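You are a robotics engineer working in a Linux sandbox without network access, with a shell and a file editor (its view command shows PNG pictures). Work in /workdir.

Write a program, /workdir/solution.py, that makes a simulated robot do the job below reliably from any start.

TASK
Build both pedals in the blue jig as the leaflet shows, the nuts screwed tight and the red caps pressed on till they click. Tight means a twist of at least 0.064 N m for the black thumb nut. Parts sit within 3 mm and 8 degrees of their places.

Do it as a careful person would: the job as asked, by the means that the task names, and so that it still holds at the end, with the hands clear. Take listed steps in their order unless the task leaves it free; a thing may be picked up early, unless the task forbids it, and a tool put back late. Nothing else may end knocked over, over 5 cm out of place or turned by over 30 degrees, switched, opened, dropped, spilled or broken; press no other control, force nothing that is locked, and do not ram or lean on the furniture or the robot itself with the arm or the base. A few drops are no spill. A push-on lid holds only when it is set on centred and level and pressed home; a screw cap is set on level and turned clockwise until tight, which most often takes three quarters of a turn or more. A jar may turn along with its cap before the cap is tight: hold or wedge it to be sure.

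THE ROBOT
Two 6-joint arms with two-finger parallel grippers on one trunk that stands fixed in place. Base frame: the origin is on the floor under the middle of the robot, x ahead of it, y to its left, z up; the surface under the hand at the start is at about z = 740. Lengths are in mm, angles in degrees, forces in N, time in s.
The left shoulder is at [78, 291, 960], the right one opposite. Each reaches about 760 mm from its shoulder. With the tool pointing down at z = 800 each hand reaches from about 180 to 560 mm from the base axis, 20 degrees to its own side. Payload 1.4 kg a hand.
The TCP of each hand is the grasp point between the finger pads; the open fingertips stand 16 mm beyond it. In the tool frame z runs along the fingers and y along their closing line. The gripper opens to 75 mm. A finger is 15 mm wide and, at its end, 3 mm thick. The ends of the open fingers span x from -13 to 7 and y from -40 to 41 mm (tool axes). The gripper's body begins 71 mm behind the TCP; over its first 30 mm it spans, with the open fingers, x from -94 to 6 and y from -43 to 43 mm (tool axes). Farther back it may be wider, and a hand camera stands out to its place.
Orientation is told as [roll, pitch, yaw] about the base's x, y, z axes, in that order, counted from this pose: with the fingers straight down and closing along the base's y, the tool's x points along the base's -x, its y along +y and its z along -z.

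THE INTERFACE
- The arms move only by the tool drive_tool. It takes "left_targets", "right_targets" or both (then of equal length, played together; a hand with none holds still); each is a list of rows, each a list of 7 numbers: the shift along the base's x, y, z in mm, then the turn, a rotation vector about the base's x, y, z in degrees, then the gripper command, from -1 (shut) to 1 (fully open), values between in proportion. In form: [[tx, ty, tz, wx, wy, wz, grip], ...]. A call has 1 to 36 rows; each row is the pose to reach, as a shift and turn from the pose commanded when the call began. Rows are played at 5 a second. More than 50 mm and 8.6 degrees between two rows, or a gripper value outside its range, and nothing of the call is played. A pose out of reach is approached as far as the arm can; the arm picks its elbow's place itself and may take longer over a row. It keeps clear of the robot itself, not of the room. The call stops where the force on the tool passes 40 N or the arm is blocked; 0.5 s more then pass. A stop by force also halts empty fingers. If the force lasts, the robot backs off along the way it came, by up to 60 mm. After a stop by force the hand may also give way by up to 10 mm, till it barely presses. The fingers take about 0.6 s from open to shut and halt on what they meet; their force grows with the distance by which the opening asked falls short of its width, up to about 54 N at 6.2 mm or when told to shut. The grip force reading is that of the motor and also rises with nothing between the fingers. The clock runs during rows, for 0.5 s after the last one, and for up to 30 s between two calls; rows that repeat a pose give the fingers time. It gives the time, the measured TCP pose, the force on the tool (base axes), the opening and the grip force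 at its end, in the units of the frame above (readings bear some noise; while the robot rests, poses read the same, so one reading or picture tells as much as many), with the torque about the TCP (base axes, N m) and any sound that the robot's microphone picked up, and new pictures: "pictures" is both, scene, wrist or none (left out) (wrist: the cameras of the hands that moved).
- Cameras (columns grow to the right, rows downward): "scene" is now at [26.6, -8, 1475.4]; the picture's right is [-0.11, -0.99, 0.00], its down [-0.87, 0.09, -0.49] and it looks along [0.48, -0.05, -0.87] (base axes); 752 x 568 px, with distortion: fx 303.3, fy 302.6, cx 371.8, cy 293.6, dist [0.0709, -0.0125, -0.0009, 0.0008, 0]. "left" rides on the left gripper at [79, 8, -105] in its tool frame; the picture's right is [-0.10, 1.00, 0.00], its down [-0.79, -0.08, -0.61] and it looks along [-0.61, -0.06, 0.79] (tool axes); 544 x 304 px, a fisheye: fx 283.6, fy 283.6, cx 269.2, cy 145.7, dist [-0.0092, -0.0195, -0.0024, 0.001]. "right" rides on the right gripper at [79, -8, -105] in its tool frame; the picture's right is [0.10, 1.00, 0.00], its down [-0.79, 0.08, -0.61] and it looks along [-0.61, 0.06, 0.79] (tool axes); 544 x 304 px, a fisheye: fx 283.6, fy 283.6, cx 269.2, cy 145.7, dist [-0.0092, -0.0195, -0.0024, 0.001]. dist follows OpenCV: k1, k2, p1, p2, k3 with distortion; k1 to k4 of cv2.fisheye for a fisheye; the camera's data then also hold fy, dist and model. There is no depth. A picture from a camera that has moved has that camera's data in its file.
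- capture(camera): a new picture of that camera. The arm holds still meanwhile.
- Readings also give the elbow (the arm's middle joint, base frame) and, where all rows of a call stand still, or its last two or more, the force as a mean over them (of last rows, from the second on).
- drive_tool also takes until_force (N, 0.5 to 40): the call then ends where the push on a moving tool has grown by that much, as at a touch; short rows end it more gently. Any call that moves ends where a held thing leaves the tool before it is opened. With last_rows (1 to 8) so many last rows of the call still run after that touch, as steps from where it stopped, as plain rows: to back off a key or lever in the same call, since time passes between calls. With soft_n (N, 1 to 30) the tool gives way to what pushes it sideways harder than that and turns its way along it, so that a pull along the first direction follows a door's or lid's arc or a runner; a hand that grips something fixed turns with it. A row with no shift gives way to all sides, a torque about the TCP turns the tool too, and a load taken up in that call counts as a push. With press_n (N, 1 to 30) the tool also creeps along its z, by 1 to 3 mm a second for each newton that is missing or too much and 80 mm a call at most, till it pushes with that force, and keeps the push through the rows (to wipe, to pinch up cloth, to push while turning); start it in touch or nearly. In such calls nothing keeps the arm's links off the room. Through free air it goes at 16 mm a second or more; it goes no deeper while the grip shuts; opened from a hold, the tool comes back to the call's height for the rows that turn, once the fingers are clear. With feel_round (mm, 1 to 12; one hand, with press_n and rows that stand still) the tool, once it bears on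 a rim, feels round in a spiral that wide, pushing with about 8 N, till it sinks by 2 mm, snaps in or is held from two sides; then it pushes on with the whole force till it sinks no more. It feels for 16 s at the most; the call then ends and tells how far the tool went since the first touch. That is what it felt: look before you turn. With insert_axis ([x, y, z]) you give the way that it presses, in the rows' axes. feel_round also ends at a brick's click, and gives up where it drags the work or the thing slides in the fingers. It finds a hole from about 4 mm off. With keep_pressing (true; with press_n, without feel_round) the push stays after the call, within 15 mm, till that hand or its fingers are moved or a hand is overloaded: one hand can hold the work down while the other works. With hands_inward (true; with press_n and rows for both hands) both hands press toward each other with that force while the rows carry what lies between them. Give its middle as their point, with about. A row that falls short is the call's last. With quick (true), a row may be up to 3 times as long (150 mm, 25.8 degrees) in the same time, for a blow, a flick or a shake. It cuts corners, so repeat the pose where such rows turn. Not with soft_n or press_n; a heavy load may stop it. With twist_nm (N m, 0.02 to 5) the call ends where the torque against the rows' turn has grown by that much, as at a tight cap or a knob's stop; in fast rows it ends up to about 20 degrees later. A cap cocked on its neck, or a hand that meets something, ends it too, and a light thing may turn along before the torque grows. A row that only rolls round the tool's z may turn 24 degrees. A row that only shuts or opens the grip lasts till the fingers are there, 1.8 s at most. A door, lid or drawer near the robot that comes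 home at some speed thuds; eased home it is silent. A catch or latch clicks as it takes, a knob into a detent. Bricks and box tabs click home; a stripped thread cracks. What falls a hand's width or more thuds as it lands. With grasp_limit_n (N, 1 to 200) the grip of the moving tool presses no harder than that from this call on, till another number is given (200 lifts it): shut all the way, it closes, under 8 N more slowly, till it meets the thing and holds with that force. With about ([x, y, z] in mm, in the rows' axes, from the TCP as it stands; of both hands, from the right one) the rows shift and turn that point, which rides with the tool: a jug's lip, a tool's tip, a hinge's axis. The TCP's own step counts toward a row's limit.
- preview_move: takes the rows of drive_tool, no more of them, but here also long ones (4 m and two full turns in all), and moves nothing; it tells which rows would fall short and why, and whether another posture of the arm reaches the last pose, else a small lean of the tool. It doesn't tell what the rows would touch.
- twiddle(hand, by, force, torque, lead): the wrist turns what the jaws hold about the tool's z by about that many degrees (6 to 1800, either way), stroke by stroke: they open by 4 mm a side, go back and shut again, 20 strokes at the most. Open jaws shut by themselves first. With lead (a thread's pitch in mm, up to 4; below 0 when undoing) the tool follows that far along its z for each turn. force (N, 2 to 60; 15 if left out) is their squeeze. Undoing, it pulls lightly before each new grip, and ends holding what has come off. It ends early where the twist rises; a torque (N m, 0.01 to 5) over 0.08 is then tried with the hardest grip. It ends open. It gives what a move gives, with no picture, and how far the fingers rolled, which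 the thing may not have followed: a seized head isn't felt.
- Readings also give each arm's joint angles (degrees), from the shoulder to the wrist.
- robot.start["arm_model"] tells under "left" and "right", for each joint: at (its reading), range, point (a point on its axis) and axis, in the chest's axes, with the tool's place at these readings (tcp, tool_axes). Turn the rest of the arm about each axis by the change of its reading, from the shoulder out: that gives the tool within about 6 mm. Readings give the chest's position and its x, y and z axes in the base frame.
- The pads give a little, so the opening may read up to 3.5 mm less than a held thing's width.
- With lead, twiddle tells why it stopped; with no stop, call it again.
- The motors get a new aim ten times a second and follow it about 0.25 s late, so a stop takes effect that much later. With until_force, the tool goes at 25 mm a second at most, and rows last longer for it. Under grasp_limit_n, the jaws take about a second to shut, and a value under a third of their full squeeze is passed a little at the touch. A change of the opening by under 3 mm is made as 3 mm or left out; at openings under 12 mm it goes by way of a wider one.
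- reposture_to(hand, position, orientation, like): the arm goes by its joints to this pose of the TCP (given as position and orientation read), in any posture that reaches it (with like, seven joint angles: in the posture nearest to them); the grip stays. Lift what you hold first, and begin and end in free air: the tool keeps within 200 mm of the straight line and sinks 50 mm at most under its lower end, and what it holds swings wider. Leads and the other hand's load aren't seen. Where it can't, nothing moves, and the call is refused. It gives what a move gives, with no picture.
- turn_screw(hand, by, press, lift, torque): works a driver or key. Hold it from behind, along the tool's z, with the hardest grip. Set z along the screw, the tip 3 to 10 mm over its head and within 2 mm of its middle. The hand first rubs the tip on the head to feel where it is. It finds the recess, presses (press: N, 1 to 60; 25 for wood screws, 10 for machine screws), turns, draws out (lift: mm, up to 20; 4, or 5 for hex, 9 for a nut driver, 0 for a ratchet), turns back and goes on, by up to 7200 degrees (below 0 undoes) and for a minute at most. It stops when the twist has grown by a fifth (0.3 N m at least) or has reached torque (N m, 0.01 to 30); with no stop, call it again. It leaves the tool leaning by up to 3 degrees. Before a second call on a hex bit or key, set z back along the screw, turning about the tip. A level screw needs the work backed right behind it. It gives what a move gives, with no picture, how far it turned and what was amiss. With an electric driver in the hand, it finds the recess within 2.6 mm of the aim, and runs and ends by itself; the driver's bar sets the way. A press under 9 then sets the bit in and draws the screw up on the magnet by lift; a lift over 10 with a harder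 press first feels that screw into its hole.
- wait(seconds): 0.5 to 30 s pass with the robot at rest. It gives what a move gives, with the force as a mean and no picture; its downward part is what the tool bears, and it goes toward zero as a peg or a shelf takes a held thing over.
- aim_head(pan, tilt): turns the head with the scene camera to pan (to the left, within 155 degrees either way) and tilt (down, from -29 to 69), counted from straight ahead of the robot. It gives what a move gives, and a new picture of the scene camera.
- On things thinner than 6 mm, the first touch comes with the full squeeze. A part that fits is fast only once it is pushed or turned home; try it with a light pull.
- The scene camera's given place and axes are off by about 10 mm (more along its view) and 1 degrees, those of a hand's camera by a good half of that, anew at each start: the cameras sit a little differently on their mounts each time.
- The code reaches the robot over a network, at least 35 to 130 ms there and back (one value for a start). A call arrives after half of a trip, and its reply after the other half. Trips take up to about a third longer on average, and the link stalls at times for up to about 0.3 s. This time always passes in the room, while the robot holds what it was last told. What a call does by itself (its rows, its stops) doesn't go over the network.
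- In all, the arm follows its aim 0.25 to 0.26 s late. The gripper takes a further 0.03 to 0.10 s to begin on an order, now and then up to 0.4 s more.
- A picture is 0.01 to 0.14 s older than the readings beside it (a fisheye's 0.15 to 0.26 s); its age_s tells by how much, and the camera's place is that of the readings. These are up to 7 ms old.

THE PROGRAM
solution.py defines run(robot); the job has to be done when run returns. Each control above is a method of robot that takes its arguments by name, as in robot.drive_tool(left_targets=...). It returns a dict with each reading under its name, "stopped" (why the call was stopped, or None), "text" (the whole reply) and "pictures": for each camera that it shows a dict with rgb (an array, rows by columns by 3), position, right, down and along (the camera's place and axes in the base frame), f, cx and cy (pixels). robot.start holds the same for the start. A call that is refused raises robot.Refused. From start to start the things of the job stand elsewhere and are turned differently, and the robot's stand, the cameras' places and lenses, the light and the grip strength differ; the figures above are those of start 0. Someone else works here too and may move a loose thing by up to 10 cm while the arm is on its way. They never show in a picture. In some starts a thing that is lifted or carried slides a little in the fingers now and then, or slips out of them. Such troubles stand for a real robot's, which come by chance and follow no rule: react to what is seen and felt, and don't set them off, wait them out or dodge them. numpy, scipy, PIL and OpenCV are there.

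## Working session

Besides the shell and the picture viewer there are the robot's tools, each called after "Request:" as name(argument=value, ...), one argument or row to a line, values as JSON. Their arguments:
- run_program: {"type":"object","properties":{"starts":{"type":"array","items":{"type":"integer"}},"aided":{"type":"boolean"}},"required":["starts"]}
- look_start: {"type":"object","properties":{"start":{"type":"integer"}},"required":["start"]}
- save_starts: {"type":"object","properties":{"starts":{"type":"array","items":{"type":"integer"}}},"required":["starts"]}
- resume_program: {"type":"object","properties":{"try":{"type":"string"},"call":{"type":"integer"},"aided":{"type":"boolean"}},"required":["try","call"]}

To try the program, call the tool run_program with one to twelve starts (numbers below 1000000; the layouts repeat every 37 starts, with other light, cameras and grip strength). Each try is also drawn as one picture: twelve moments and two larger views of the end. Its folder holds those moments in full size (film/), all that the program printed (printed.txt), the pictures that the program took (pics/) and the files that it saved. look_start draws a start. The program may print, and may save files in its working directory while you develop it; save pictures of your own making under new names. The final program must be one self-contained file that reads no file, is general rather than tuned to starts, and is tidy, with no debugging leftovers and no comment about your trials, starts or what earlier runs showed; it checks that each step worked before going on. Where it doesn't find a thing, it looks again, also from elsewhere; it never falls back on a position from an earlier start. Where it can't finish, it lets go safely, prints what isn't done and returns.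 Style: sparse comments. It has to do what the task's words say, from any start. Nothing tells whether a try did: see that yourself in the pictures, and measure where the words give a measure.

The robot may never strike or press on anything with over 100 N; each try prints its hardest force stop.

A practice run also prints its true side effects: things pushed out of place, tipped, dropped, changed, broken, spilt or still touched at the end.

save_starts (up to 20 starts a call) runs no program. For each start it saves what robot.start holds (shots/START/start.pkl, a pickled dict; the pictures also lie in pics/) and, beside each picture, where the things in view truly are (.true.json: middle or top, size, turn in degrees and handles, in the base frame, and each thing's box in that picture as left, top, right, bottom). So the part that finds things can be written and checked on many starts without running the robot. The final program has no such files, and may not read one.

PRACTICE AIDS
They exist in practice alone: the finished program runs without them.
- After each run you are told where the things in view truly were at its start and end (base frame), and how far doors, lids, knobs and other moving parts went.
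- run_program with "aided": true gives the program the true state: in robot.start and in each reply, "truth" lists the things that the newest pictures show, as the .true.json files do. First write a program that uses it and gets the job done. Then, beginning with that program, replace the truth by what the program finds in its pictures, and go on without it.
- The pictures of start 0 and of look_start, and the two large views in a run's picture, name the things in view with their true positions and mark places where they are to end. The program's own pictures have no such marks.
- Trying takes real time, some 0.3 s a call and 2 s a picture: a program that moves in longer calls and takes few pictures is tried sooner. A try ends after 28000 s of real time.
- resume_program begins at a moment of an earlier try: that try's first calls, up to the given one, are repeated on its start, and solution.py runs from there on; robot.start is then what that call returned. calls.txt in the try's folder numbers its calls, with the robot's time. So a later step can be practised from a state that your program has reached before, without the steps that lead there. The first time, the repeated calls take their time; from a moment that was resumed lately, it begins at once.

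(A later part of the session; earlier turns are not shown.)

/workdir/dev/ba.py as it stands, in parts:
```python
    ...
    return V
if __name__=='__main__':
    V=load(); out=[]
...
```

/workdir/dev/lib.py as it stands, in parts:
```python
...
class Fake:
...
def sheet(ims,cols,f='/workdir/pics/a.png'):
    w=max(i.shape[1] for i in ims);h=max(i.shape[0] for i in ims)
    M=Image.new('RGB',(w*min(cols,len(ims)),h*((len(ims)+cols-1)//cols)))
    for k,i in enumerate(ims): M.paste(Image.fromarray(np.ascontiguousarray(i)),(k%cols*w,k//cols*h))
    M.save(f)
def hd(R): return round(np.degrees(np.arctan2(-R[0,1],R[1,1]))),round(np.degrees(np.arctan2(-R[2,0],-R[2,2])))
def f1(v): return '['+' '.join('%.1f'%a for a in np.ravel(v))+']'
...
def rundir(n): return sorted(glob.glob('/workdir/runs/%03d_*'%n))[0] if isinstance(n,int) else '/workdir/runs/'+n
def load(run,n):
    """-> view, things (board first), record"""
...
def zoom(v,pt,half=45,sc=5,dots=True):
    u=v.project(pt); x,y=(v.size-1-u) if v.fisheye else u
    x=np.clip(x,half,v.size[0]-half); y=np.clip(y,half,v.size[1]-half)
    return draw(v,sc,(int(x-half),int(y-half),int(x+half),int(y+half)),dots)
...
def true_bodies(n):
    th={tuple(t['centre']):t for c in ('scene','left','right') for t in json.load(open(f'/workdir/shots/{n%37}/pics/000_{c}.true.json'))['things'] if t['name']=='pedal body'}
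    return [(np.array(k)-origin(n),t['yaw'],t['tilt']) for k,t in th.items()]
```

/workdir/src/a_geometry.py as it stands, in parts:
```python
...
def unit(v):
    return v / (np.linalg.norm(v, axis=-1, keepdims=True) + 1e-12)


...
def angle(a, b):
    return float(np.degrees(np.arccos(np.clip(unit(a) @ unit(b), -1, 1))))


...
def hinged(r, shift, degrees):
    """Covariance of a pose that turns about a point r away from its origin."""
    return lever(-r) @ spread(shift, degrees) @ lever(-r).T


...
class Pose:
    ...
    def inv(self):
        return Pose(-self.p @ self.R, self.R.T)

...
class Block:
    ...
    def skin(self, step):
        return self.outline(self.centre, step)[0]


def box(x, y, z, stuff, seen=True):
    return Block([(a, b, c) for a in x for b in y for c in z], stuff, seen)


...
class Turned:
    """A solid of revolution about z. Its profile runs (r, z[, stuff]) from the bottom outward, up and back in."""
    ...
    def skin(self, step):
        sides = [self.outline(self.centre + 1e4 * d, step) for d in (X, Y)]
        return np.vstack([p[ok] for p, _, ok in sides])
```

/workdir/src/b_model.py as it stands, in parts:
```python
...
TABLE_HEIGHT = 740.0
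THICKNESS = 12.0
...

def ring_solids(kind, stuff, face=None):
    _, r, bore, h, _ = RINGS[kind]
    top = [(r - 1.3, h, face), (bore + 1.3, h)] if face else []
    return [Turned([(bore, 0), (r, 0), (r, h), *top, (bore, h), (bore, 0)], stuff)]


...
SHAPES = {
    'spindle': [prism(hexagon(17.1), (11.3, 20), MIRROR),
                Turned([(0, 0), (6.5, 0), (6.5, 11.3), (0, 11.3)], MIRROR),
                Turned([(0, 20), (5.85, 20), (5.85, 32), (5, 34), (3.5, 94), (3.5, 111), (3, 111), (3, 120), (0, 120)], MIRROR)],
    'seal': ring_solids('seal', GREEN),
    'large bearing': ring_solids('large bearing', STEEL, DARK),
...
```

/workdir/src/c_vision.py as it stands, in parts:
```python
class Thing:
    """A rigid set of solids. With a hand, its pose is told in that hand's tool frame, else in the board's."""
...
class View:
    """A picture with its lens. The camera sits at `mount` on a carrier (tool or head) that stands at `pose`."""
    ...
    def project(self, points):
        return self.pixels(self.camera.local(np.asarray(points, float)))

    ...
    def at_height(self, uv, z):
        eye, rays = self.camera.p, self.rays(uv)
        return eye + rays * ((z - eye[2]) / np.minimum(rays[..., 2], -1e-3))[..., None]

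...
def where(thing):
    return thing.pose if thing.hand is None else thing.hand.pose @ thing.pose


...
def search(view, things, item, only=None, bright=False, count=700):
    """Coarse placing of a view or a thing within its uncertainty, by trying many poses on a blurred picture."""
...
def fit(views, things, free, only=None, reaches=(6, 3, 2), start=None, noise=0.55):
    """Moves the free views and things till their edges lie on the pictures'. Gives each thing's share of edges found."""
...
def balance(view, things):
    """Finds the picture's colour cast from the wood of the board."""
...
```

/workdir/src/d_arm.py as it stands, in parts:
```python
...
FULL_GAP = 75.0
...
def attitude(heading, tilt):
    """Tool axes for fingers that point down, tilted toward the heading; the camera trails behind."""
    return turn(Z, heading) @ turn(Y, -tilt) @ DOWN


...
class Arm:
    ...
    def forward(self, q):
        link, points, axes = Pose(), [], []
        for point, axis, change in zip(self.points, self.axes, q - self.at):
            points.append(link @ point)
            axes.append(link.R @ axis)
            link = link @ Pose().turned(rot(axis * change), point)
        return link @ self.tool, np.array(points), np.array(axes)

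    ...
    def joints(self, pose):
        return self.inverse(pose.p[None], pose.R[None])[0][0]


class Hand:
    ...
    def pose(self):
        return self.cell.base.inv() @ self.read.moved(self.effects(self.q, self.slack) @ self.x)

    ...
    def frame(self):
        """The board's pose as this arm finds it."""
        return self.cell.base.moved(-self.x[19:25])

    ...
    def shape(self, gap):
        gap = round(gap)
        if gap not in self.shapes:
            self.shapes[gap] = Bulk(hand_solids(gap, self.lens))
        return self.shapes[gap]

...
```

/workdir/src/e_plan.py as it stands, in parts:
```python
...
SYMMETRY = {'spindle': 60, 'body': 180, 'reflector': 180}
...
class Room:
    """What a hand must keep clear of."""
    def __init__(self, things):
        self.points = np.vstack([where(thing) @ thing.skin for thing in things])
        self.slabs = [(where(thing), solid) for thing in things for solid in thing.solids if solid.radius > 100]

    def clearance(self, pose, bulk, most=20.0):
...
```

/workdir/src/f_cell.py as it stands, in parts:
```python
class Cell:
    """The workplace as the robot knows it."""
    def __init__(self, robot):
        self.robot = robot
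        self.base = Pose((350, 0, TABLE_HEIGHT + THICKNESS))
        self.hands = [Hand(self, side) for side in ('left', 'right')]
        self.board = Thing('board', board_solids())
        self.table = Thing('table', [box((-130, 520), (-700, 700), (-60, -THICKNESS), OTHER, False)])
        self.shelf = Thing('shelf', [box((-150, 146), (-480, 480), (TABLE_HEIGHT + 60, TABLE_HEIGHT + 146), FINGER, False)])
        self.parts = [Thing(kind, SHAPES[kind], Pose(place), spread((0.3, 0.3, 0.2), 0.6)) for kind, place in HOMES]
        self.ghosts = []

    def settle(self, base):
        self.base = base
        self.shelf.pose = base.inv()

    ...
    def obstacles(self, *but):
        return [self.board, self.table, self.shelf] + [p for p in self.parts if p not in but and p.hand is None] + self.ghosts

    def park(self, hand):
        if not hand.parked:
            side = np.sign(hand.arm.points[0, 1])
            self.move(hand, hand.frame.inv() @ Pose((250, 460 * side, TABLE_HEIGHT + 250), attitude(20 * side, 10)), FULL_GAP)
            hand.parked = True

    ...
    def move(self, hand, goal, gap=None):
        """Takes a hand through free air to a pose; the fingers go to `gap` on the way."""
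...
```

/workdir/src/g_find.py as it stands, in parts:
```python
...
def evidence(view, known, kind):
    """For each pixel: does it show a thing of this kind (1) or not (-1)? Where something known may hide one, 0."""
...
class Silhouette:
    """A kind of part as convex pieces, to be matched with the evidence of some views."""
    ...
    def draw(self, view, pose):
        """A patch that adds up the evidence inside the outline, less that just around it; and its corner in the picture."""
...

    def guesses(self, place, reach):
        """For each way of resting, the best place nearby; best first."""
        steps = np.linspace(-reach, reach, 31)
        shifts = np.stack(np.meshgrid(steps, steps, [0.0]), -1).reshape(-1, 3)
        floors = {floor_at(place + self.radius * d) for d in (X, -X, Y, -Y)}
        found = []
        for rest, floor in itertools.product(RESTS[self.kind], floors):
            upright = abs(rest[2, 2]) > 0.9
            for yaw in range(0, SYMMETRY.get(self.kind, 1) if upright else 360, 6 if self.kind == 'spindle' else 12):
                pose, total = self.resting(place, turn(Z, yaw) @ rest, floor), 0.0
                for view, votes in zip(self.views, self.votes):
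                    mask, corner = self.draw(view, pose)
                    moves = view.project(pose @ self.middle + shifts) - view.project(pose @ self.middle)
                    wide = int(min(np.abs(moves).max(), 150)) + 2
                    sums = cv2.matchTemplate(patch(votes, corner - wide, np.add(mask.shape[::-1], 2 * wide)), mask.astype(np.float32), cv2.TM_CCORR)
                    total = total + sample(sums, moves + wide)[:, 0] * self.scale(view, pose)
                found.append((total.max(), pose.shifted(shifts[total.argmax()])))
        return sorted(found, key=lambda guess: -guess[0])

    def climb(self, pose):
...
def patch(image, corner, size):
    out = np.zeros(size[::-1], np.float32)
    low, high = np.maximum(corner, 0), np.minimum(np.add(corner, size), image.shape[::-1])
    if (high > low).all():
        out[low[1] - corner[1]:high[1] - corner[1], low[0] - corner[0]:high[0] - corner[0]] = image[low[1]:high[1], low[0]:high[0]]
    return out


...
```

Request:
run_program(
  starts=[32],
  aided=true,
)

```text
start 32: the program ran to its end; ended at 36 s after 224 calls; force stops 0; side effects: none; picture: runs/018_start32/film.png
truly, at the start (base frame, mm): pedal spindle middle [535.0, 155.0, 814.0], turned -90.0 degrees; green shaft seal middle [432.0, 30.0, 764.0], turned -90.0 degrees; large pedal bearing middle [432.0, -80.0, 765.0], turned -90.0 degrees; pedal body middle [648.0, 148.0, 792.0], turned 59.0 degrees; small pedal bearing middle [432.0, 85.0, 765.0], turned -90.0 degrees; brass bush middle [432.0, -25.0, 766.0], turned -90.0 degrees; amber reflector middle [520.0, 40.0, 782.0], turned -90.0 degrees; amber reflector middle [520.0, 95.0, 782.0], turned -90.0 degrees; pedal spindle middle [535.0, -405.0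, 814.0], turned -90.0 degrees; green shaft seal middle [432.0, -280.0, 764.0], turned -90.0 degrees; large pedal bearing middle [432.0, -170.0, 765.0], turned -90.0 degrees; pedal body middle [599.0, -379.0, 792.0], turned 1.0 degrees; small pedal bearing middle [432.0, -335.0, 765.0], turned -90.0 degrees; brass bush middle [432.0, -225.0, 766.0], turned -90.0 degrees; amber reflector middle [520.0, -290.0, 782.0], turned -90.0 degrees; amber reflector middle [520.0, -345.0, 782.0], turned -90.0 degrees
truly, at the end (base frame, mm): pedal spindle middle [535.0, 155.0, 814.0], turned -90.0 degrees; green shaft seal middle [432.0, 30.0, 764.0], turned -90.0 degrees; large pedal bearing middle [432.0, -80.0, 765.0], turned -90.0 degrees; pedal body middle [648.0, 148.0, 792.0], turned 59.0 degrees; small pedal bearing middle [432.0, 85.0, 765.0], turned -90.0 degrees; brass bush middle [432.0, -25.0, 766.0], turned -90.0 degrees; amber reflector middle [520.0, 40.0, 782.0], turned -90.0 degrees; amber reflector middle [520.0, 95.0, 782.0], turned -90.0 degrees; pedal spindle middle [535.0, -405.0, 814.0], turned -90.0 degrees; green shaft seal middle [432.0, -280.0, 764.0], turned -90.0 degrees; large pedal bearing middle [432.0, -170.0, 765.0], turned -90.0 degrees; pedal body middle [599.0, -379.0, 792.0], turned 1.0 degrees; small pedal bearing middle [432.0, -335.0, 765.0], turned -90.0 degrees; brass bush middle [432.0, -225.0, 766.0], turned -90.0 degrees; amber reflector middle [520.0, -290.0, 782.0], turned -90.0 degrees; amber reflector middle [520.0, -345.0, 782.0], turned -90.0 degrees
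```

View /workdir/pics/a.png

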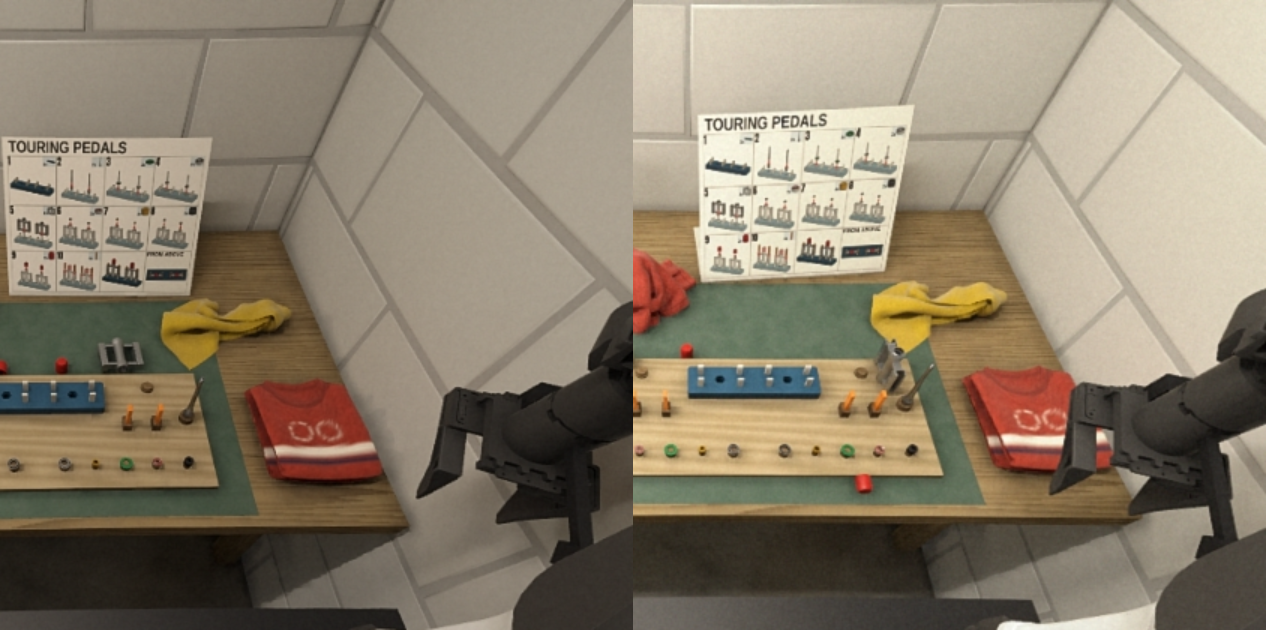

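```bash
cd /workdir; export OMP_NUM_THREADS=1; cat > t8.py <<'E'
exec(open('dev/lib.py').read())
import re
for n,pts in ((25,[(410,527),(280,231),(10,295),(190,295),(165,320),(200,367)]),(32,[(1142-633,518),(985-633,211),(700-633,281),(886-633,271)])):
    pic,p,R,cast=pickle.load(open(f'runs/017_start{n}/data.pkl','rb'))['scene']; v=View(pic,Pose(p,R))
    print([f1(v.at_height(np.array(u)/1.5+(330,0),-12)[:2]) for u in pts])
D=pickle.load(open('runs/018_start32/data.pkl','rb'))
print(len(D)); print(D[0][3][:500]); print(D[1][3][:500])
c=Cell(Fake(32)); c.settle(Pose()); h=c.hands[1]; b=h.shape(75)
shelf=Room([c.shelf]); out=[]
for a,bb,A,t in D:
    m=re.search(r"row (\d)[^\n]*?: ([^;\n]*); short by ([\d.]+) mm and ([\d.]+) deg",t)
    if not m: continue
    if m[1]=='1' or 'body' not in m[2] and 'itself' not in m[2]: continue
    p=bb+unit(a-bb)*float(m[3]); pose=Pose(p,A); sk=pose@b.skin
    q=h.arm.joints(pose); _,P,_=h.arm.forward(q)
    d=unit(P[2]-P[1]); u=np.clip((sk-P[1])@d,0,260); up=np.linalg.norm(sk-P[1]-u[:,None]*d,axis=1).min()
    j1=np.hypot(*(sk-P[0])[(sk[:,2]>886)&(sk[:,2]<1000),:2].T); j1=j1.min() if len(j1) else 999
    out.append((shelf.clearance(pose,b,200),j1,up,f1(p),hd(A),m[2][-22:],m[4]))
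print(len(out))
for o in sorted(out,key=lambda o:-min(o[0],o[1]-50,o[2]-40))[:22]: print('%.0f %.0f %.0f'%o[:3],*o[3:])
print(np.percentile([min(o[0],o[1]-50,o[2]-40) for o in out],[0,10,50,90,100]))
E
python3 t8.py
```

```text
['[-115.4 -615.0]', '[697.1 -619.5]', '[470.2 70.1]', '[463.8 -351.6]', '[382.9 -282.4]', '[242.3 -336.6]']
['[-113.2 -614.8]', '[699.0 -619.0]', '[452.5 95.3]', '[485.9 -332.7]']
222
right hand would fall short: row 2 (row 2: the arm would meet the robot's body; short by 84.0 mm and 0.0 degrees; no clear posture reaches the last pose from here)
right hand would fall short: row 2 (row 2: the arm would meet the robot's body; short by 122.0 mm and 0.0 degrees; no clear posture reaches the last pose from here)
187
22 99 74 [321.9 -198.2 770.0] (2, 41)  meet the robot's body 0.0
21 293 184 [271.9 -51.8 800.0] (118, -14)  meet the robot's body 0.0
21 278 190 [249.0 14.3 770.0] (111, 22)  meet the robot's body 0.0
20 265 180 [258.5 -77.6 800.0] (109, -10)  meet the robot's body 0.0
20 121 96 [320.1 -413.5 800.0] (6, 41)  meet the robot's body 0.0
20 127 102 [229.0 -302.3 770.0] (89, 17)  meet the robot's body 0.0
20 273 181 [249.0 -27.6 770.0] (105, 3)  meet the robot's body 0.0
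20 177 165 [189.0 -102.2 850.0] (-20, -15)  meet the robot's body 0.0
20 160 143 [229.4 -266.4 770.0] (90, -29)  meet the robot's body 0.0
20 139 111 [235.4 -219.2 770.0] (95, 11)  meet the robot's body 0.0
20 240 177 [244.5 -70.1 800.0] (101, -3)  meet the robot's body 0.0
19 212 175 [241.3 -132.1 770.0] (97, -17)  meet the robot's body 0.0
19 265 186 [233.0 -0.2 770.0] (93, 3)  meet the robot's body 0.0
19 126 100 [228.9 -202.3 770.0] (91, 36)  meet the robot's body 0.0
19 205 148 [242.0 -97.2 770.0] (102, 14)  meet the robot's body 0.0
19 109 87 [258.8 -424.1 800.0] (107, -27)  meet the robot's body 0.0
19 175 148 [231.7 -186.6 800.0] (92, -10)  meet the robot's body 0.0
19 160 129 [318.5 -82.5 770.0] (13, 43)  meet the robot's body 0.0
19 275 189 [232.5 3.5 770.0] (93, -7)  meet the robot's body 0.0
19 154 129 [250.8 -244.0 800.0] (105, -2)  meet the robot's body 0.0
19 165 152 [227.8 -181.4 770.0] (87, -12)  meet the robot's body 0.0
19 139 110 [232.0 -180.3 770.0] (96, 36)  meet the robot's body 0.0
[-32.83  -9.66   9.98  19.    21.57]
```

```bash
cd /workdir; export OMP_NUM_THREADS=1; cat >> t8.py <<'E'
print('shoulder')
for o in sorted([o for o in out if o[0]>23],key=lambda o:-o[2])[:14]: print('%.0f %.0f %.0f'%o[:3],*o[3:5])
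print('low')
for o in sorted(out,key=lambda o:o[0])[:8]: print('%.0f %.0f %.0f'%o[:3],*o[3:5])
print(np.percentile([o[0] for o in out if o[0]<23],[0,10,25,50,75,90,100]))
E
python3 t8.py | tail -26
```

```text
[-32.83  -9.66   9.98  19.    21.57]
shoulder
26 69 56 [248.6 -418.9 900.0] (-33, 40)
30 68 55 [278.0 -332.0 900.0] (-21, 40)
43 57 50 [148.7 -240.6 950.0] (83, 12)
48 54 50 [160.0 -371.9 950.0] (74, 3)
42 56 49 [177.8 -302.8 950.0] (-90, 16)
49 54 49 [156.9 -229.4 950.0] (-67, 1)
47 54 48 [176.5 -315.0 950.0] (-87, 4)
45 63 48 [156.0 -257.3 950.0] (92, -30)
36 45 48 [149.8 -245.2 950.0] (-7, 34)
49 53 47 [170.7 -269.3 950.0] (-72, 1)
47 53 47 [175.5 -291.4 950.0] (83, 3)
46 57 46 [166.7 -302.5 950.0] (66, -14)
39 56 46 [177.8 -274.2 950.0] (91, 21)
38 54 45 [177.6 -274.4 950.0] (-63, 23)
low
-33 200 155 [193.8 -61.0 770.0] (14, 7)
-27 198 172 [203.3 -46.6 770.0] (29, 4)
-26 64 81 [218.6 -320.8 770.0] (1, 6)
-21 105 107 [197.1 -158.1 770.0] (25, 0)
-19 111 94 [190.3 -376.5 770.0] (19, -1)
-19 93 102 [173.6 -185.7 770.0] (0, -1)
-19 61 83 [187.9 -397.6 770.0] (-27, -1)
-17 246 170 [189.0 -41.1 770.0] (-20, -3)
[-32.83  -9.75   2.87  13.34  17.91  19.17  21.57]
```

```bash
cd /workdir; export OMP_NUM_THREADS=1; cat > t9.py <<'E'
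exec(open('dev/lib.py').read())
import re
from scipy.optimize import minimize
D=pickle.load(open('runs/018_start32/data.pkl','rb'))
c=Cell(Fake(32)); c.settle(Pose()); h=c.hands[1]; b=h.shape(75); S=[]
sk0=np.vstack([x.skin(4) for x in b.blocks]); blk=np.concatenate([[i]*len(x.skin(4)) for i,x in enumerate(b.blocks)])
for a,bb,A,t in D:
    m=re.search(r"row (\d)[^\n]*?: ([^;\n]*); short by ([\d.]+) mm and ([\d.]+) deg",t)
    if not m or m[1]=='1' or 'body' not in m[2]: continue
    p=bb+unit(a-bb)*float(m[3]); pose=Pose(p,A); sk=pose@sk0
    if np.hypot(*(sk-(60,-300,0))[(sk[:,2]>886)&(sk[:,2]<1100),:2].T).min()>75: S.append((pose,sk))
def ds(x,sk): return np.hypot(np.maximum(sk[:,0]-x[0],0),np.maximum(0,np.maximum(x[1]-sk[:,2],sk[:,2]-x[2])))
def d(x): return np.array([ds(x,sk).min() for _,sk in S])
for x0 in ([146,880,900],[146,860,886],[146,900,920]):
    r=minimize(lambda x:np.abs(d(x)-x[3]).mean(),x0+[18],method='Nelder-Mead'); print(r.x,r.fun,np.percentile(d(r.x),[0,10,50,90,100]))
x=r.x; B=np.array([blk[ds(x,sk).argmin()] for _,sk in S]); dd=d(x)
for i in np.unique(B): print(i,(B==i).sum(),np.percentile(dd[B==i],[0,50,100]))
E
python3 t9.py
```

```text
[264.37 863.47 811.8   25.97] 0.11440775927376498 [25.83 25.86 25.97 26.2  26.69]
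[168.41 808.31 989.8   -0.  ] 2.445063792865298e-10 [0. 0. 0. 0. 0.]
[145.39 799.72 840.62  19.61] 1.9484953106301086 [ 0.   16.73 19.49 22.54 26.36]
0 10 [18.61 21.6  26.36]
1 3 [19.63 19.79 26.23]
2 52 [16.61 19.85 26.36]
3 14 [19.29 21.59 23.36]
4 3 [18.78 19.26 19.61]
5 22 [15.3  17.2  21.48]
7 1 [15.89 15.89 15.89]
8 32 [ 0.   19.2  23.83]
```

```bash
cd /workdir; export OMP_NUM_THREADS=1; python3 - <<'E'
p='src/f_cell.py'; s=open(p).read()
a=s.index("        self.table = Thing("); b=s.index("        self.parts = [Thing")
s=s[:a]+"""        self.bench, self.shelf = Thing('bench', bench_solids()), Thing('shelf', [box((-150, 146), (-480, 480), (800, 841), FINGER, False)])
        shoulders = [Turned([(0, 840), (72, 840), (72, 1100), (0, 1100)], FINGER, hand.arm.points[0]) for hand in self.hands]
        self.trunk = Thing('trunk', [box((-150, 167), (-500, 500), (779, 862), FINGER)] + shoulders)
"""+s[b:]
s=s.replace("self.shelf.pose = base.inv()","self.shelf.pose = self.trunk.pose = base.inv()")
s=s.replace("[self.board, self.table, self.shelf]","[self.board, self.bench, self.trunk]")
s=s.replace("""            self.move(hand, hand.frame.inv() @ Pose((250, 460 * side, TABLE_HEIGHT + 250), attitude(20 * side, 10)), FULL_GAP)""",
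"""            place = 270, side * min(390, 480 + side * self.base.p[1]), TABLE_HEIGHT + 260
            self.move(hand, hand.frame.inv() @ Pose(place, attitude(10 * side, 5)), FULL_GAP)""")
s=s.replace("        self.ghosts = []\n","        self.ghosts = []\n        self.settle(self.base)\n")
open(p,'w').write(s)
p='src/b_model.py'; s=open(p).read()
s=s.replace("def ring_solids(",'''def bench_solids():
    """The bench, and the room beside and behind the mat that the hands stay out of."""
    spans = [((-115, 700), (-620, 620), (-60, -THICKNESS)), ((345, 700), (-620, 620), (-60, 45)), ((420, 700), (-620, 620), (-60, 400))]
    for s in (1, -1):
        spans += [((-115, 700), (s * 425, s * 620), (-60, 25)), ((-300, 700), (s * 575, s * 800), (-60, 600))]
    return [box(*span, OTHER, False) for span in spans]


def ring_solids(''')
open(p,'w').write(s)
p='src/e_plan.py'; s=open(p).read()
s=s.replace("self.points = np.vstack([where(thing) @ thing.skin for thing in things])","self.points = np.vstack([where(thing) @ thing.skin for thing in things])")
open(p,'w').write(s)
E
cat > t10.py <<'E'
exec(open('dev/lib.py').read())
def case(n):
    run='017_start%d'%n; D=pickle.load(open(rundir(run)+'/data.pkl','rb'))
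    for k,p,ids in D['looks']:
        views=[]
        for i in ids:
            v,T,r=load(run,i); balance(v,T); views.append(v)
        yield k,p,views,T
if __name__=='__main__':
  for n in map(int,sys.argv[1:]):
    ims=[]
    for k,p,views,T in case(n):
        for v in views:
            v.edges=None; e=evidence(v,T,k); u=v.project(p); x,y=np.clip(u,75,v.size-75).astype(int)
            a=v.rgb[y-75:y+75,x-75:x+75][::-1,::-1]; b=np.repeat(((e[y-75:y+75,x-75:x+75]+1)*127).astype(np.uint8)[::-1,::-1,None],3,2)
            ims+= [a,b]
    globals().setdefault('ALL',[]).extend(ims)
  sheet([cv2.resize(i,None,fx=.85,fy=.85) for i in ALL],12)
E
python3 t10.py 10 15 16 14
```

```text
(no output)
```

View /workdir/pics/a.png

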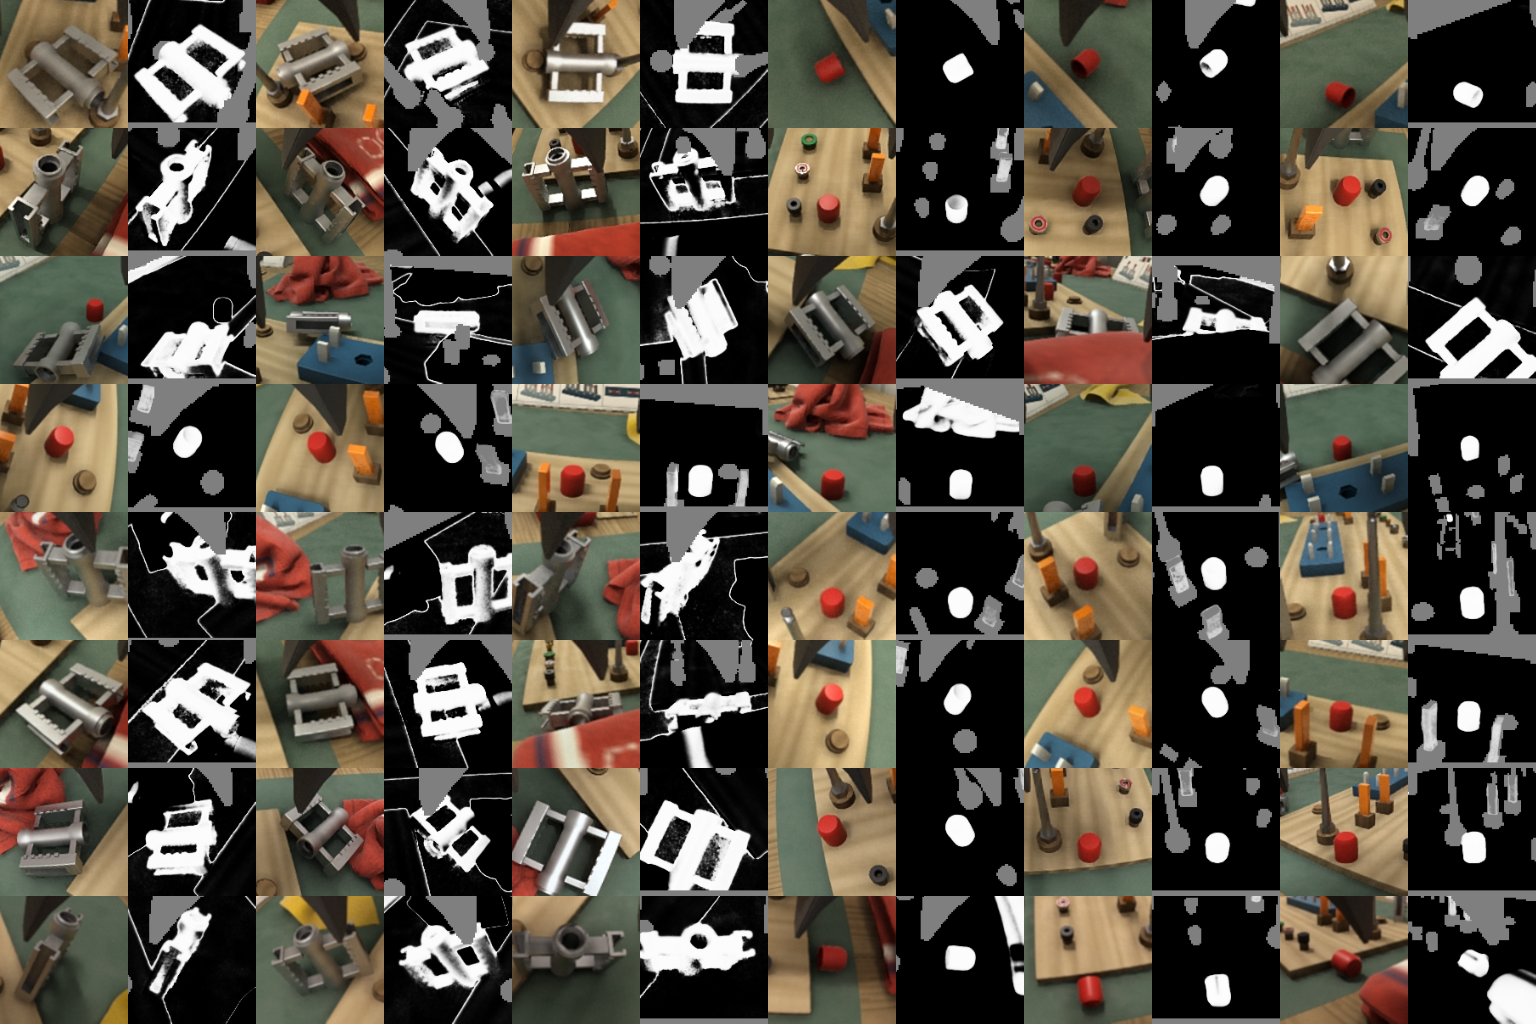

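```bash
cd /workdir; export OMP_NUM_THREADS=1; cat >> src/g_find.py <<'E'


def candidates(known, kind, views, place):
    """Things of this kind, posed near the place, that could explain the views; each with its merit, the best first."""
    shape = Silhouette(kind, views, [evidence(view, known, kind) for view in views])
    poses, found = [], []
    for _, pose in shape.guesses(place, 30):
        if len(poses) < 6 and all(angle(pose.axis, other.axis) > 35 or kind in SYMMETRY and abs(pose.R[:, 1] @ other.R[:, 1]) < 0.8
                                  for other in poses):
            poses.append(pose)
    for pose in poses:
        pose = shape.climb(pose)[1]
        thing = Thing(kind, SHAPES[kind], pose, hinged(pose.R @ shape.middle, 2.5, 6))
        fit(views, known + [thing], [thing], only=[thing], reaches=(5, 4, 3, 2))
        thing.cover = shape.cover(thing.pose)
        found.append(thing)
    return found
E
python3 - <<'E'
p='/workdir/src/g_find.py'; s=open(p).read()
s=s.replace('''    def guesses(self''','''    def cover(self, pose):
        """How well the outline and the evidence agree, from -1 to 1."""
        inside, outside, area = 0.0, 0.0, 1.0
        for view, votes in zip(self.views, self.votes):
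            mask, corner = self.draw(view, pose)
            seen = patch(votes, corner, mask.shape[::-1])
            inside += (seen * mask).sum()
            outside += (np.maximum(seen, 0) * (cv2.dilate(mask, np.ones((9, 9))) - cv2.dilate(mask, np.ones((3, 3))))).sum()
            area += (np.abs(seen) * mask).sum()
        return float((inside - outside) / area)

    def guesses(self''')
open(p,'w').write(s)
E
cat > t11.py <<'E'
exec(open('t10.py').read().split("if __name__")[0])
NV=int(os.environ.get('NV',2))
for n in map(int,sys.argv[1:]):
    tb=true_bodies(n)
    for k,p,views,T in case(n):
        t0=time.time(); C=candidates(T,k,views[:NV],p); mid=(0,0,40 if k=='body' else 13.5)
        C.sort(key=lambda t:-(t.found+t.cover)); b=C[0]
        tr=min(tb,key=lambda t:np.linalg.norm(t[0]-p))
        print(n,k,f1(b.pose@mid),'ax[%.2f %.2f %.2f]'%tuple(b.pose.axis),('err%s'%f1(b.pose@mid-tr[0]) if k=='body' else ''),' '.join('%.2f/%.2f(%d)'%(t.found,t.cover,angle(t.pose.axis,b.pose.axis)) for t in C[:4]),'%.0fs'%(time.time()-t0),flush=True)
E
(python3 t11.py 3 8 10 11 14 > o1.txt 2>&1 & python3 t11.py 15 16 25 32 0 > o2.txt 2>&1; wait); cat o1.txt o2.txt
```

```text
3 cap [83.1 124.9 13.3] ax[-0.00 0.02 1.00]  0.86/0.89(0) 0.50/0.90(179) 0.57/0.72(70) 0.42/0.69(86) 1s
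3 body [264.6 34.6 0.4] ax[1.00 -0.03 -0.00] err[0.6 -0.4 -0.6] 0.55/0.66(0) 0.49/0.61(179) 0.26/0.55(97) 0.23/0.55(61) 2s
3 body [-71.5 -41.6 28.6] ax[0.00 -0.03 -1.00] err[-3.5 0.4 0.6] 0.23/0.68(0) 0.13/0.60(55) 0.11/0.59(96) 0.11/0.51(104) 2s
3 cap [185.0 -303.7 13.2] ax[0.01 0.02 1.00]  0.97/0.92(0) 0.56/0.92(179) 0.55/0.70(104) 0.48/0.74(84) 1s
8 body [263.9 228.9 3.4] ax[0.84 0.54 -0.08] err[-0.1 0.9 -0.6] 0.43/0.59(0) 0.43/0.59(0) 0.41/0.52(179) 0.25/0.47(178) 2s
8 cap [155.1 286.9 13.4] ax[-0.00 0.00 1.00]  1.00/0.87(0) 0.63/0.86(178) 0.68/0.78(88) 0.64/0.75(87) 1s
8 body [115.9 -339.6 28.2] ax[-0.00 -0.01 1.00] err[-0.1 0.4 0.2] 0.59/0.67(0) 0.48/0.64(179) 0.18/0.49(67) 0.16/0.48(113) 3s
8 cap [231.7 -28.0 -0.2] ax[1.00 -0.03 -0.02]  0.72/0.76(0) 0.66/0.71(175) 0.58/0.63(94) 0.40/0.65(83) 1s
10 body [142.3 249.4 20.0] ax[-0.75 0.64 0.16] err[0.3 0.4 0.0] 0.47/0.71(0) 0.43/0.68(179) 0.14/0.39(115) 0.11/0.39(66) 2s
10 cap [245.5 97.6 -0.1] ax[1.00 0.01 -0.05]  0.67/0.86(0) 0.81/0.71(87) 0.67/0.82(1) 0.62/0.78(171) 1s
10 body [30.1 -347.7 28.2] ax[-0.00 -0.00 1.00] err[0.1 0.3 0.2] 0.61/0.65(0) 0.48/0.60(179) 0.19/0.44(60) 0.16/0.44(118) 2s
10 cap [37.9 -262.1 13.6] ax[-0.00 -0.02 1.00]  0.81/0.84(0) 0.47/0.85(178) 0.53/0.78(66) 0.51/0.78(66) 1s
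11 body [281.1 19.8 0.1] ax[1.00 -0.07 -0.00] err[0.1 -0.2 -0.9] 0.59/0.67(0) 0.32/0.68(176) 0.19/0.60(125) 0.17/0.60(70) 2s
11 cap [233.6 227.1 1.1] ax[0.00 -0.01 1.00]  0.87/0.79(0) 0.46/0.80(178) 0.56/0.62(82) 0.44/0.67(66) 1s
11 body [20.1 -330.7 28.2] ax[-0.00 -0.00 1.00] err[0.1 0.3 0.2] 0.61/0.78(0) 0.51/0.74(179) 0.18/0.53(58) 0.17/0.53(58) 2s
11 cap [-84.3 -134.9 1.6] ax[-0.01 0.03 1.00]  0.88/0.83(0) 0.65/0.76(75) 0.59/0.78(76) 0.51/0.85(177) 1s
14 body [266.3 273.4 3.8] ax[0.85 0.51 -0.10] err[0.3 0.4 -1.2] 0.42/0.50(0) 0.42/0.50(0) 0.39/0.41(179) 0.15/0.26(58) 2s
14 cap [59.9 297.8 13.9] ax[-0.02 0.00 1.00]  1.00/0.91(0) 0.59/0.90(179) 0.64/0.79(64) 0.61/0.77(58) 1s
14 body [242.4 -206.1 30.4] ax[0.13 0.11 0.99] err[-0.6 -0.1 -0.6] 0.56/0.46(0) 0.45/0.40(179) 0.17/0.30(59) 0.13/0.31(63) 2s
14 cap [15.9 -339.5 1.2] ax[-0.02 -1.00 -0.01]  0.65/0.88(0) 0.64/0.88(0) 0.59/0.74(85) 0.50/0.82(172) 1s
15 body [217.9 144.7 12.3] ax[-0.33 0.94 0.11] err[1.9 1.7 -1.7] 0.33/0.88(0) 0.23/0.70(60) 0.20/0.68(62) 0.19/0.68(61) 2s
15 body [145.5 -359.1 4.2] ax[-0.45 -0.89 -0.09] err[-0.5 -0.1 0.2] 0.47/0.27(0) 0.44/0.25(179) 0.18/0.38(114) 0.16/0.38(51) 2s
15 cap [140.9 -184.0 13.6] ax[-0.01 0.02 1.00]  0.93/0.87(0) 0.55/0.86(179) 0.58/0.74(66) 0.51/0.72(80) 1s
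15 cap [238.7 40.2 1.1] ax[-0.01 -0.00 1.00]  1.00/0.76(0) 0.52/0.76(72) 0.51/0.71(179) 0.43/0.70(99) 1s
16 body [215.8 274.2 39.9] ax[-0.00 0.00 1.00] err[-0.2 0.2 -0.1] 0.60/0.60(0) 0.52/0.54(179) 0.15/0.39(83) 0.16/0.35(100) 2s
16 cap [124.9 218.9 13.5] ax[-0.00 0.02 1.00]  0.94/0.87(0) 0.54/0.87(178) 0.54/0.73(76) 0.43/0.71(105) 1s
16 body [33.8 -373.4 12.0] ax[-0.21 -0.94 0.28] err[-0.2 -0.4 -0.0] 0.64/0.78(0) 0.56/0.75(179) 0.18/0.45(53) 0.18/0.44(132) 2s
16 cap [159.9 -175.1 13.5] ax[-0.01 0.01 1.00]  0.92/0.85(0) 0.52/0.86(179) 0.62/0.74(71) 0.47/0.70(99) 1s
25 body [237.7 182.6 30.9] ax[0.14 -0.06 0.99] err[-0.3 -0.4 -0.1] 0.53/0.66(0) 0.52/0.66(0) 0.43/0.60(179) 0.42/0.60(179) 2s
25 cap [233.1 80.8 -0.2] ax[-0.99 -0.01 0.15]  0.70/0.63(0) 0.71/0.62(172) 0.69/0.63(3) 0.71/0.62(172) 1s
25 body [269.8 -167.5 1.4] ax[1.00 0.07 -0.00] err[-0.2 -0.5 0.4] 0.60/0.61(0) 0.54/0.58(179) 0.20/0.50(59) 0.19/0.45(114) 2s
25 cap [240.6 -45.1 1.2] ax[-0.03 -0.05 1.00]  0.98/0.72(0) 0.71/0.64(99) 0.56/0.66(173) 0.51/0.60(91) 1s
32 body [215.5 272.7 40.1] ax[-0.00 0.00 1.00] err[-0.5 -0.3 0.1] 0.64/0.59(0) 0.53/0.51(179) 0.19/0.28(85) 0.14/0.27(99) 2s
32 cap [234.0 126.8 1.0] ax[0.01 -0.01 1.00]  0.98/0.61(0) 0.61/0.56(97) 0.59/0.56(106) 0.55/0.59(81) 1s
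32 body [167.1 -253.9 39.8] ax[0.00 0.00 1.00] err[0.1 0.1 -0.2] 0.62/0.23(0) 0.53/0.20(179) 0.20/0.10(58) 0.19/0.10(61) 2s
32 cap [-60.5 -175.3 1.1] ax[-1.00 0.03 -0.02]  0.77/0.84(0) 0.76/0.83(0) 0.53/0.83(172) 0.50/0.83(172) 1s
0 body [180.0 215.1 44.2] ax[-0.00 0.00 1.00] err[-0.0 0.1 0.2] 0.64/0.40(0) 0.58/0.38(179) 0.17/0.26(64) 0.16/0.25(65) 2s
0 cap [164.9 300.0 12.6] ax[-0.02 0.03 1.00]  0.79/0.77(0) 0.61/0.73(49) 0.49/0.78(179) 0.54/0.72(66) 1s
0 body [48.1 -181.9 40.0] ax[-0.00 0.00 1.00] err[0.1 0.1 0.0] 0.55/0.38(0) 0.42/0.37(178) 0.19/0.47(110) 0.14/0.49(76) 2s
0 cap [-76.6 -259.7 0.3] ax[-1.00 0.05 -0.05]  0.81/0.91(0) 0.80/0.92(0) 0.78/0.94(0) 0.63/0.92(176) 1s
```

```bash
cd /workdir; export OMP_NUM_THREADS=1; cat > t12.py <<'E'
exec(open('t10.py').read().split("if __name__")[0])
ims=[]
for n,j in ((3,2),(15,0),(8,3),(10,1),(25,1),(0,3)):
    k,p,views,T=list(case(n))[j]
    C=candidates(T,k,views,p); C.sort(key=lambda t:-(t.found+t.cover)); b=C[0]
    print(n,k,f1(b.pose@(0,0,13.5 if k=='cap' else 40)),b.pose.axis,b.pose.R[2],' '.join('%.2f/%.2f(%d)'%(t.found,t.cover,angle(t.pose.axis,b.pose.axis)) for t in C[:4]))
    fit(views,T+[b],[b],only=[b],reaches=(2,))
    for v in views: ims.append(zoom(v,b.pose@(0,0,13.5 if k=='cap' else 40),*((80,1.5) if k=='body' else (30,4)),dots=True))
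sheet(ims,6)
E
python3 t12.py
```

```text
3 body [-97.4 -43.2 35.7] [ 0.89  0.28 -0.36] [ 0.19  0.91 -0.36] 0.12/0.60(0) 0.10/0.62(160) 0.09/0.62(19) 0.13/0.56(132)
15 body [215.9 143.3 14.3] [ 0.31 -0.95  0.  ] [-0.92 -0.4   0.  ] 0.56/0.83(0) 0.36/0.79(175) 0.16/0.71(132) 0.18/0.67(44)
8 cap [231.3 -28.0 0.6] [ 1.   -0.01 -0.01] [-0.98 -0.18 -0.01] 0.69/0.56(0) 0.56/0.53(175) 0.46/0.59(133) 0.54/0.42(90)
10 cap [245.7 97.7 0.0] [ 1.    0.   -0.01] [-0.93 -0.36 -0.01] 0.69/0.84(0) 0.65/0.85(2) 0.64/0.84(2) 0.59/0.78(178)
25 cap [235.3 80.6 0.0] [ 1.   -0.04 -0.05] [-0.96 -0.27 -0.05] 0.72/0.73(0) 0.71/0.73(0) 0.71/0.71(174) 0.67/0.71(176)
0 cap [-77.1 -260.0 1.5] [-1.    0.04 -0.04] [-0.99  0.17 -0.04] 0.77/0.90(0) 0.76/0.91(0) 0.71/0.90(174) 0.63/0.89(178)
```

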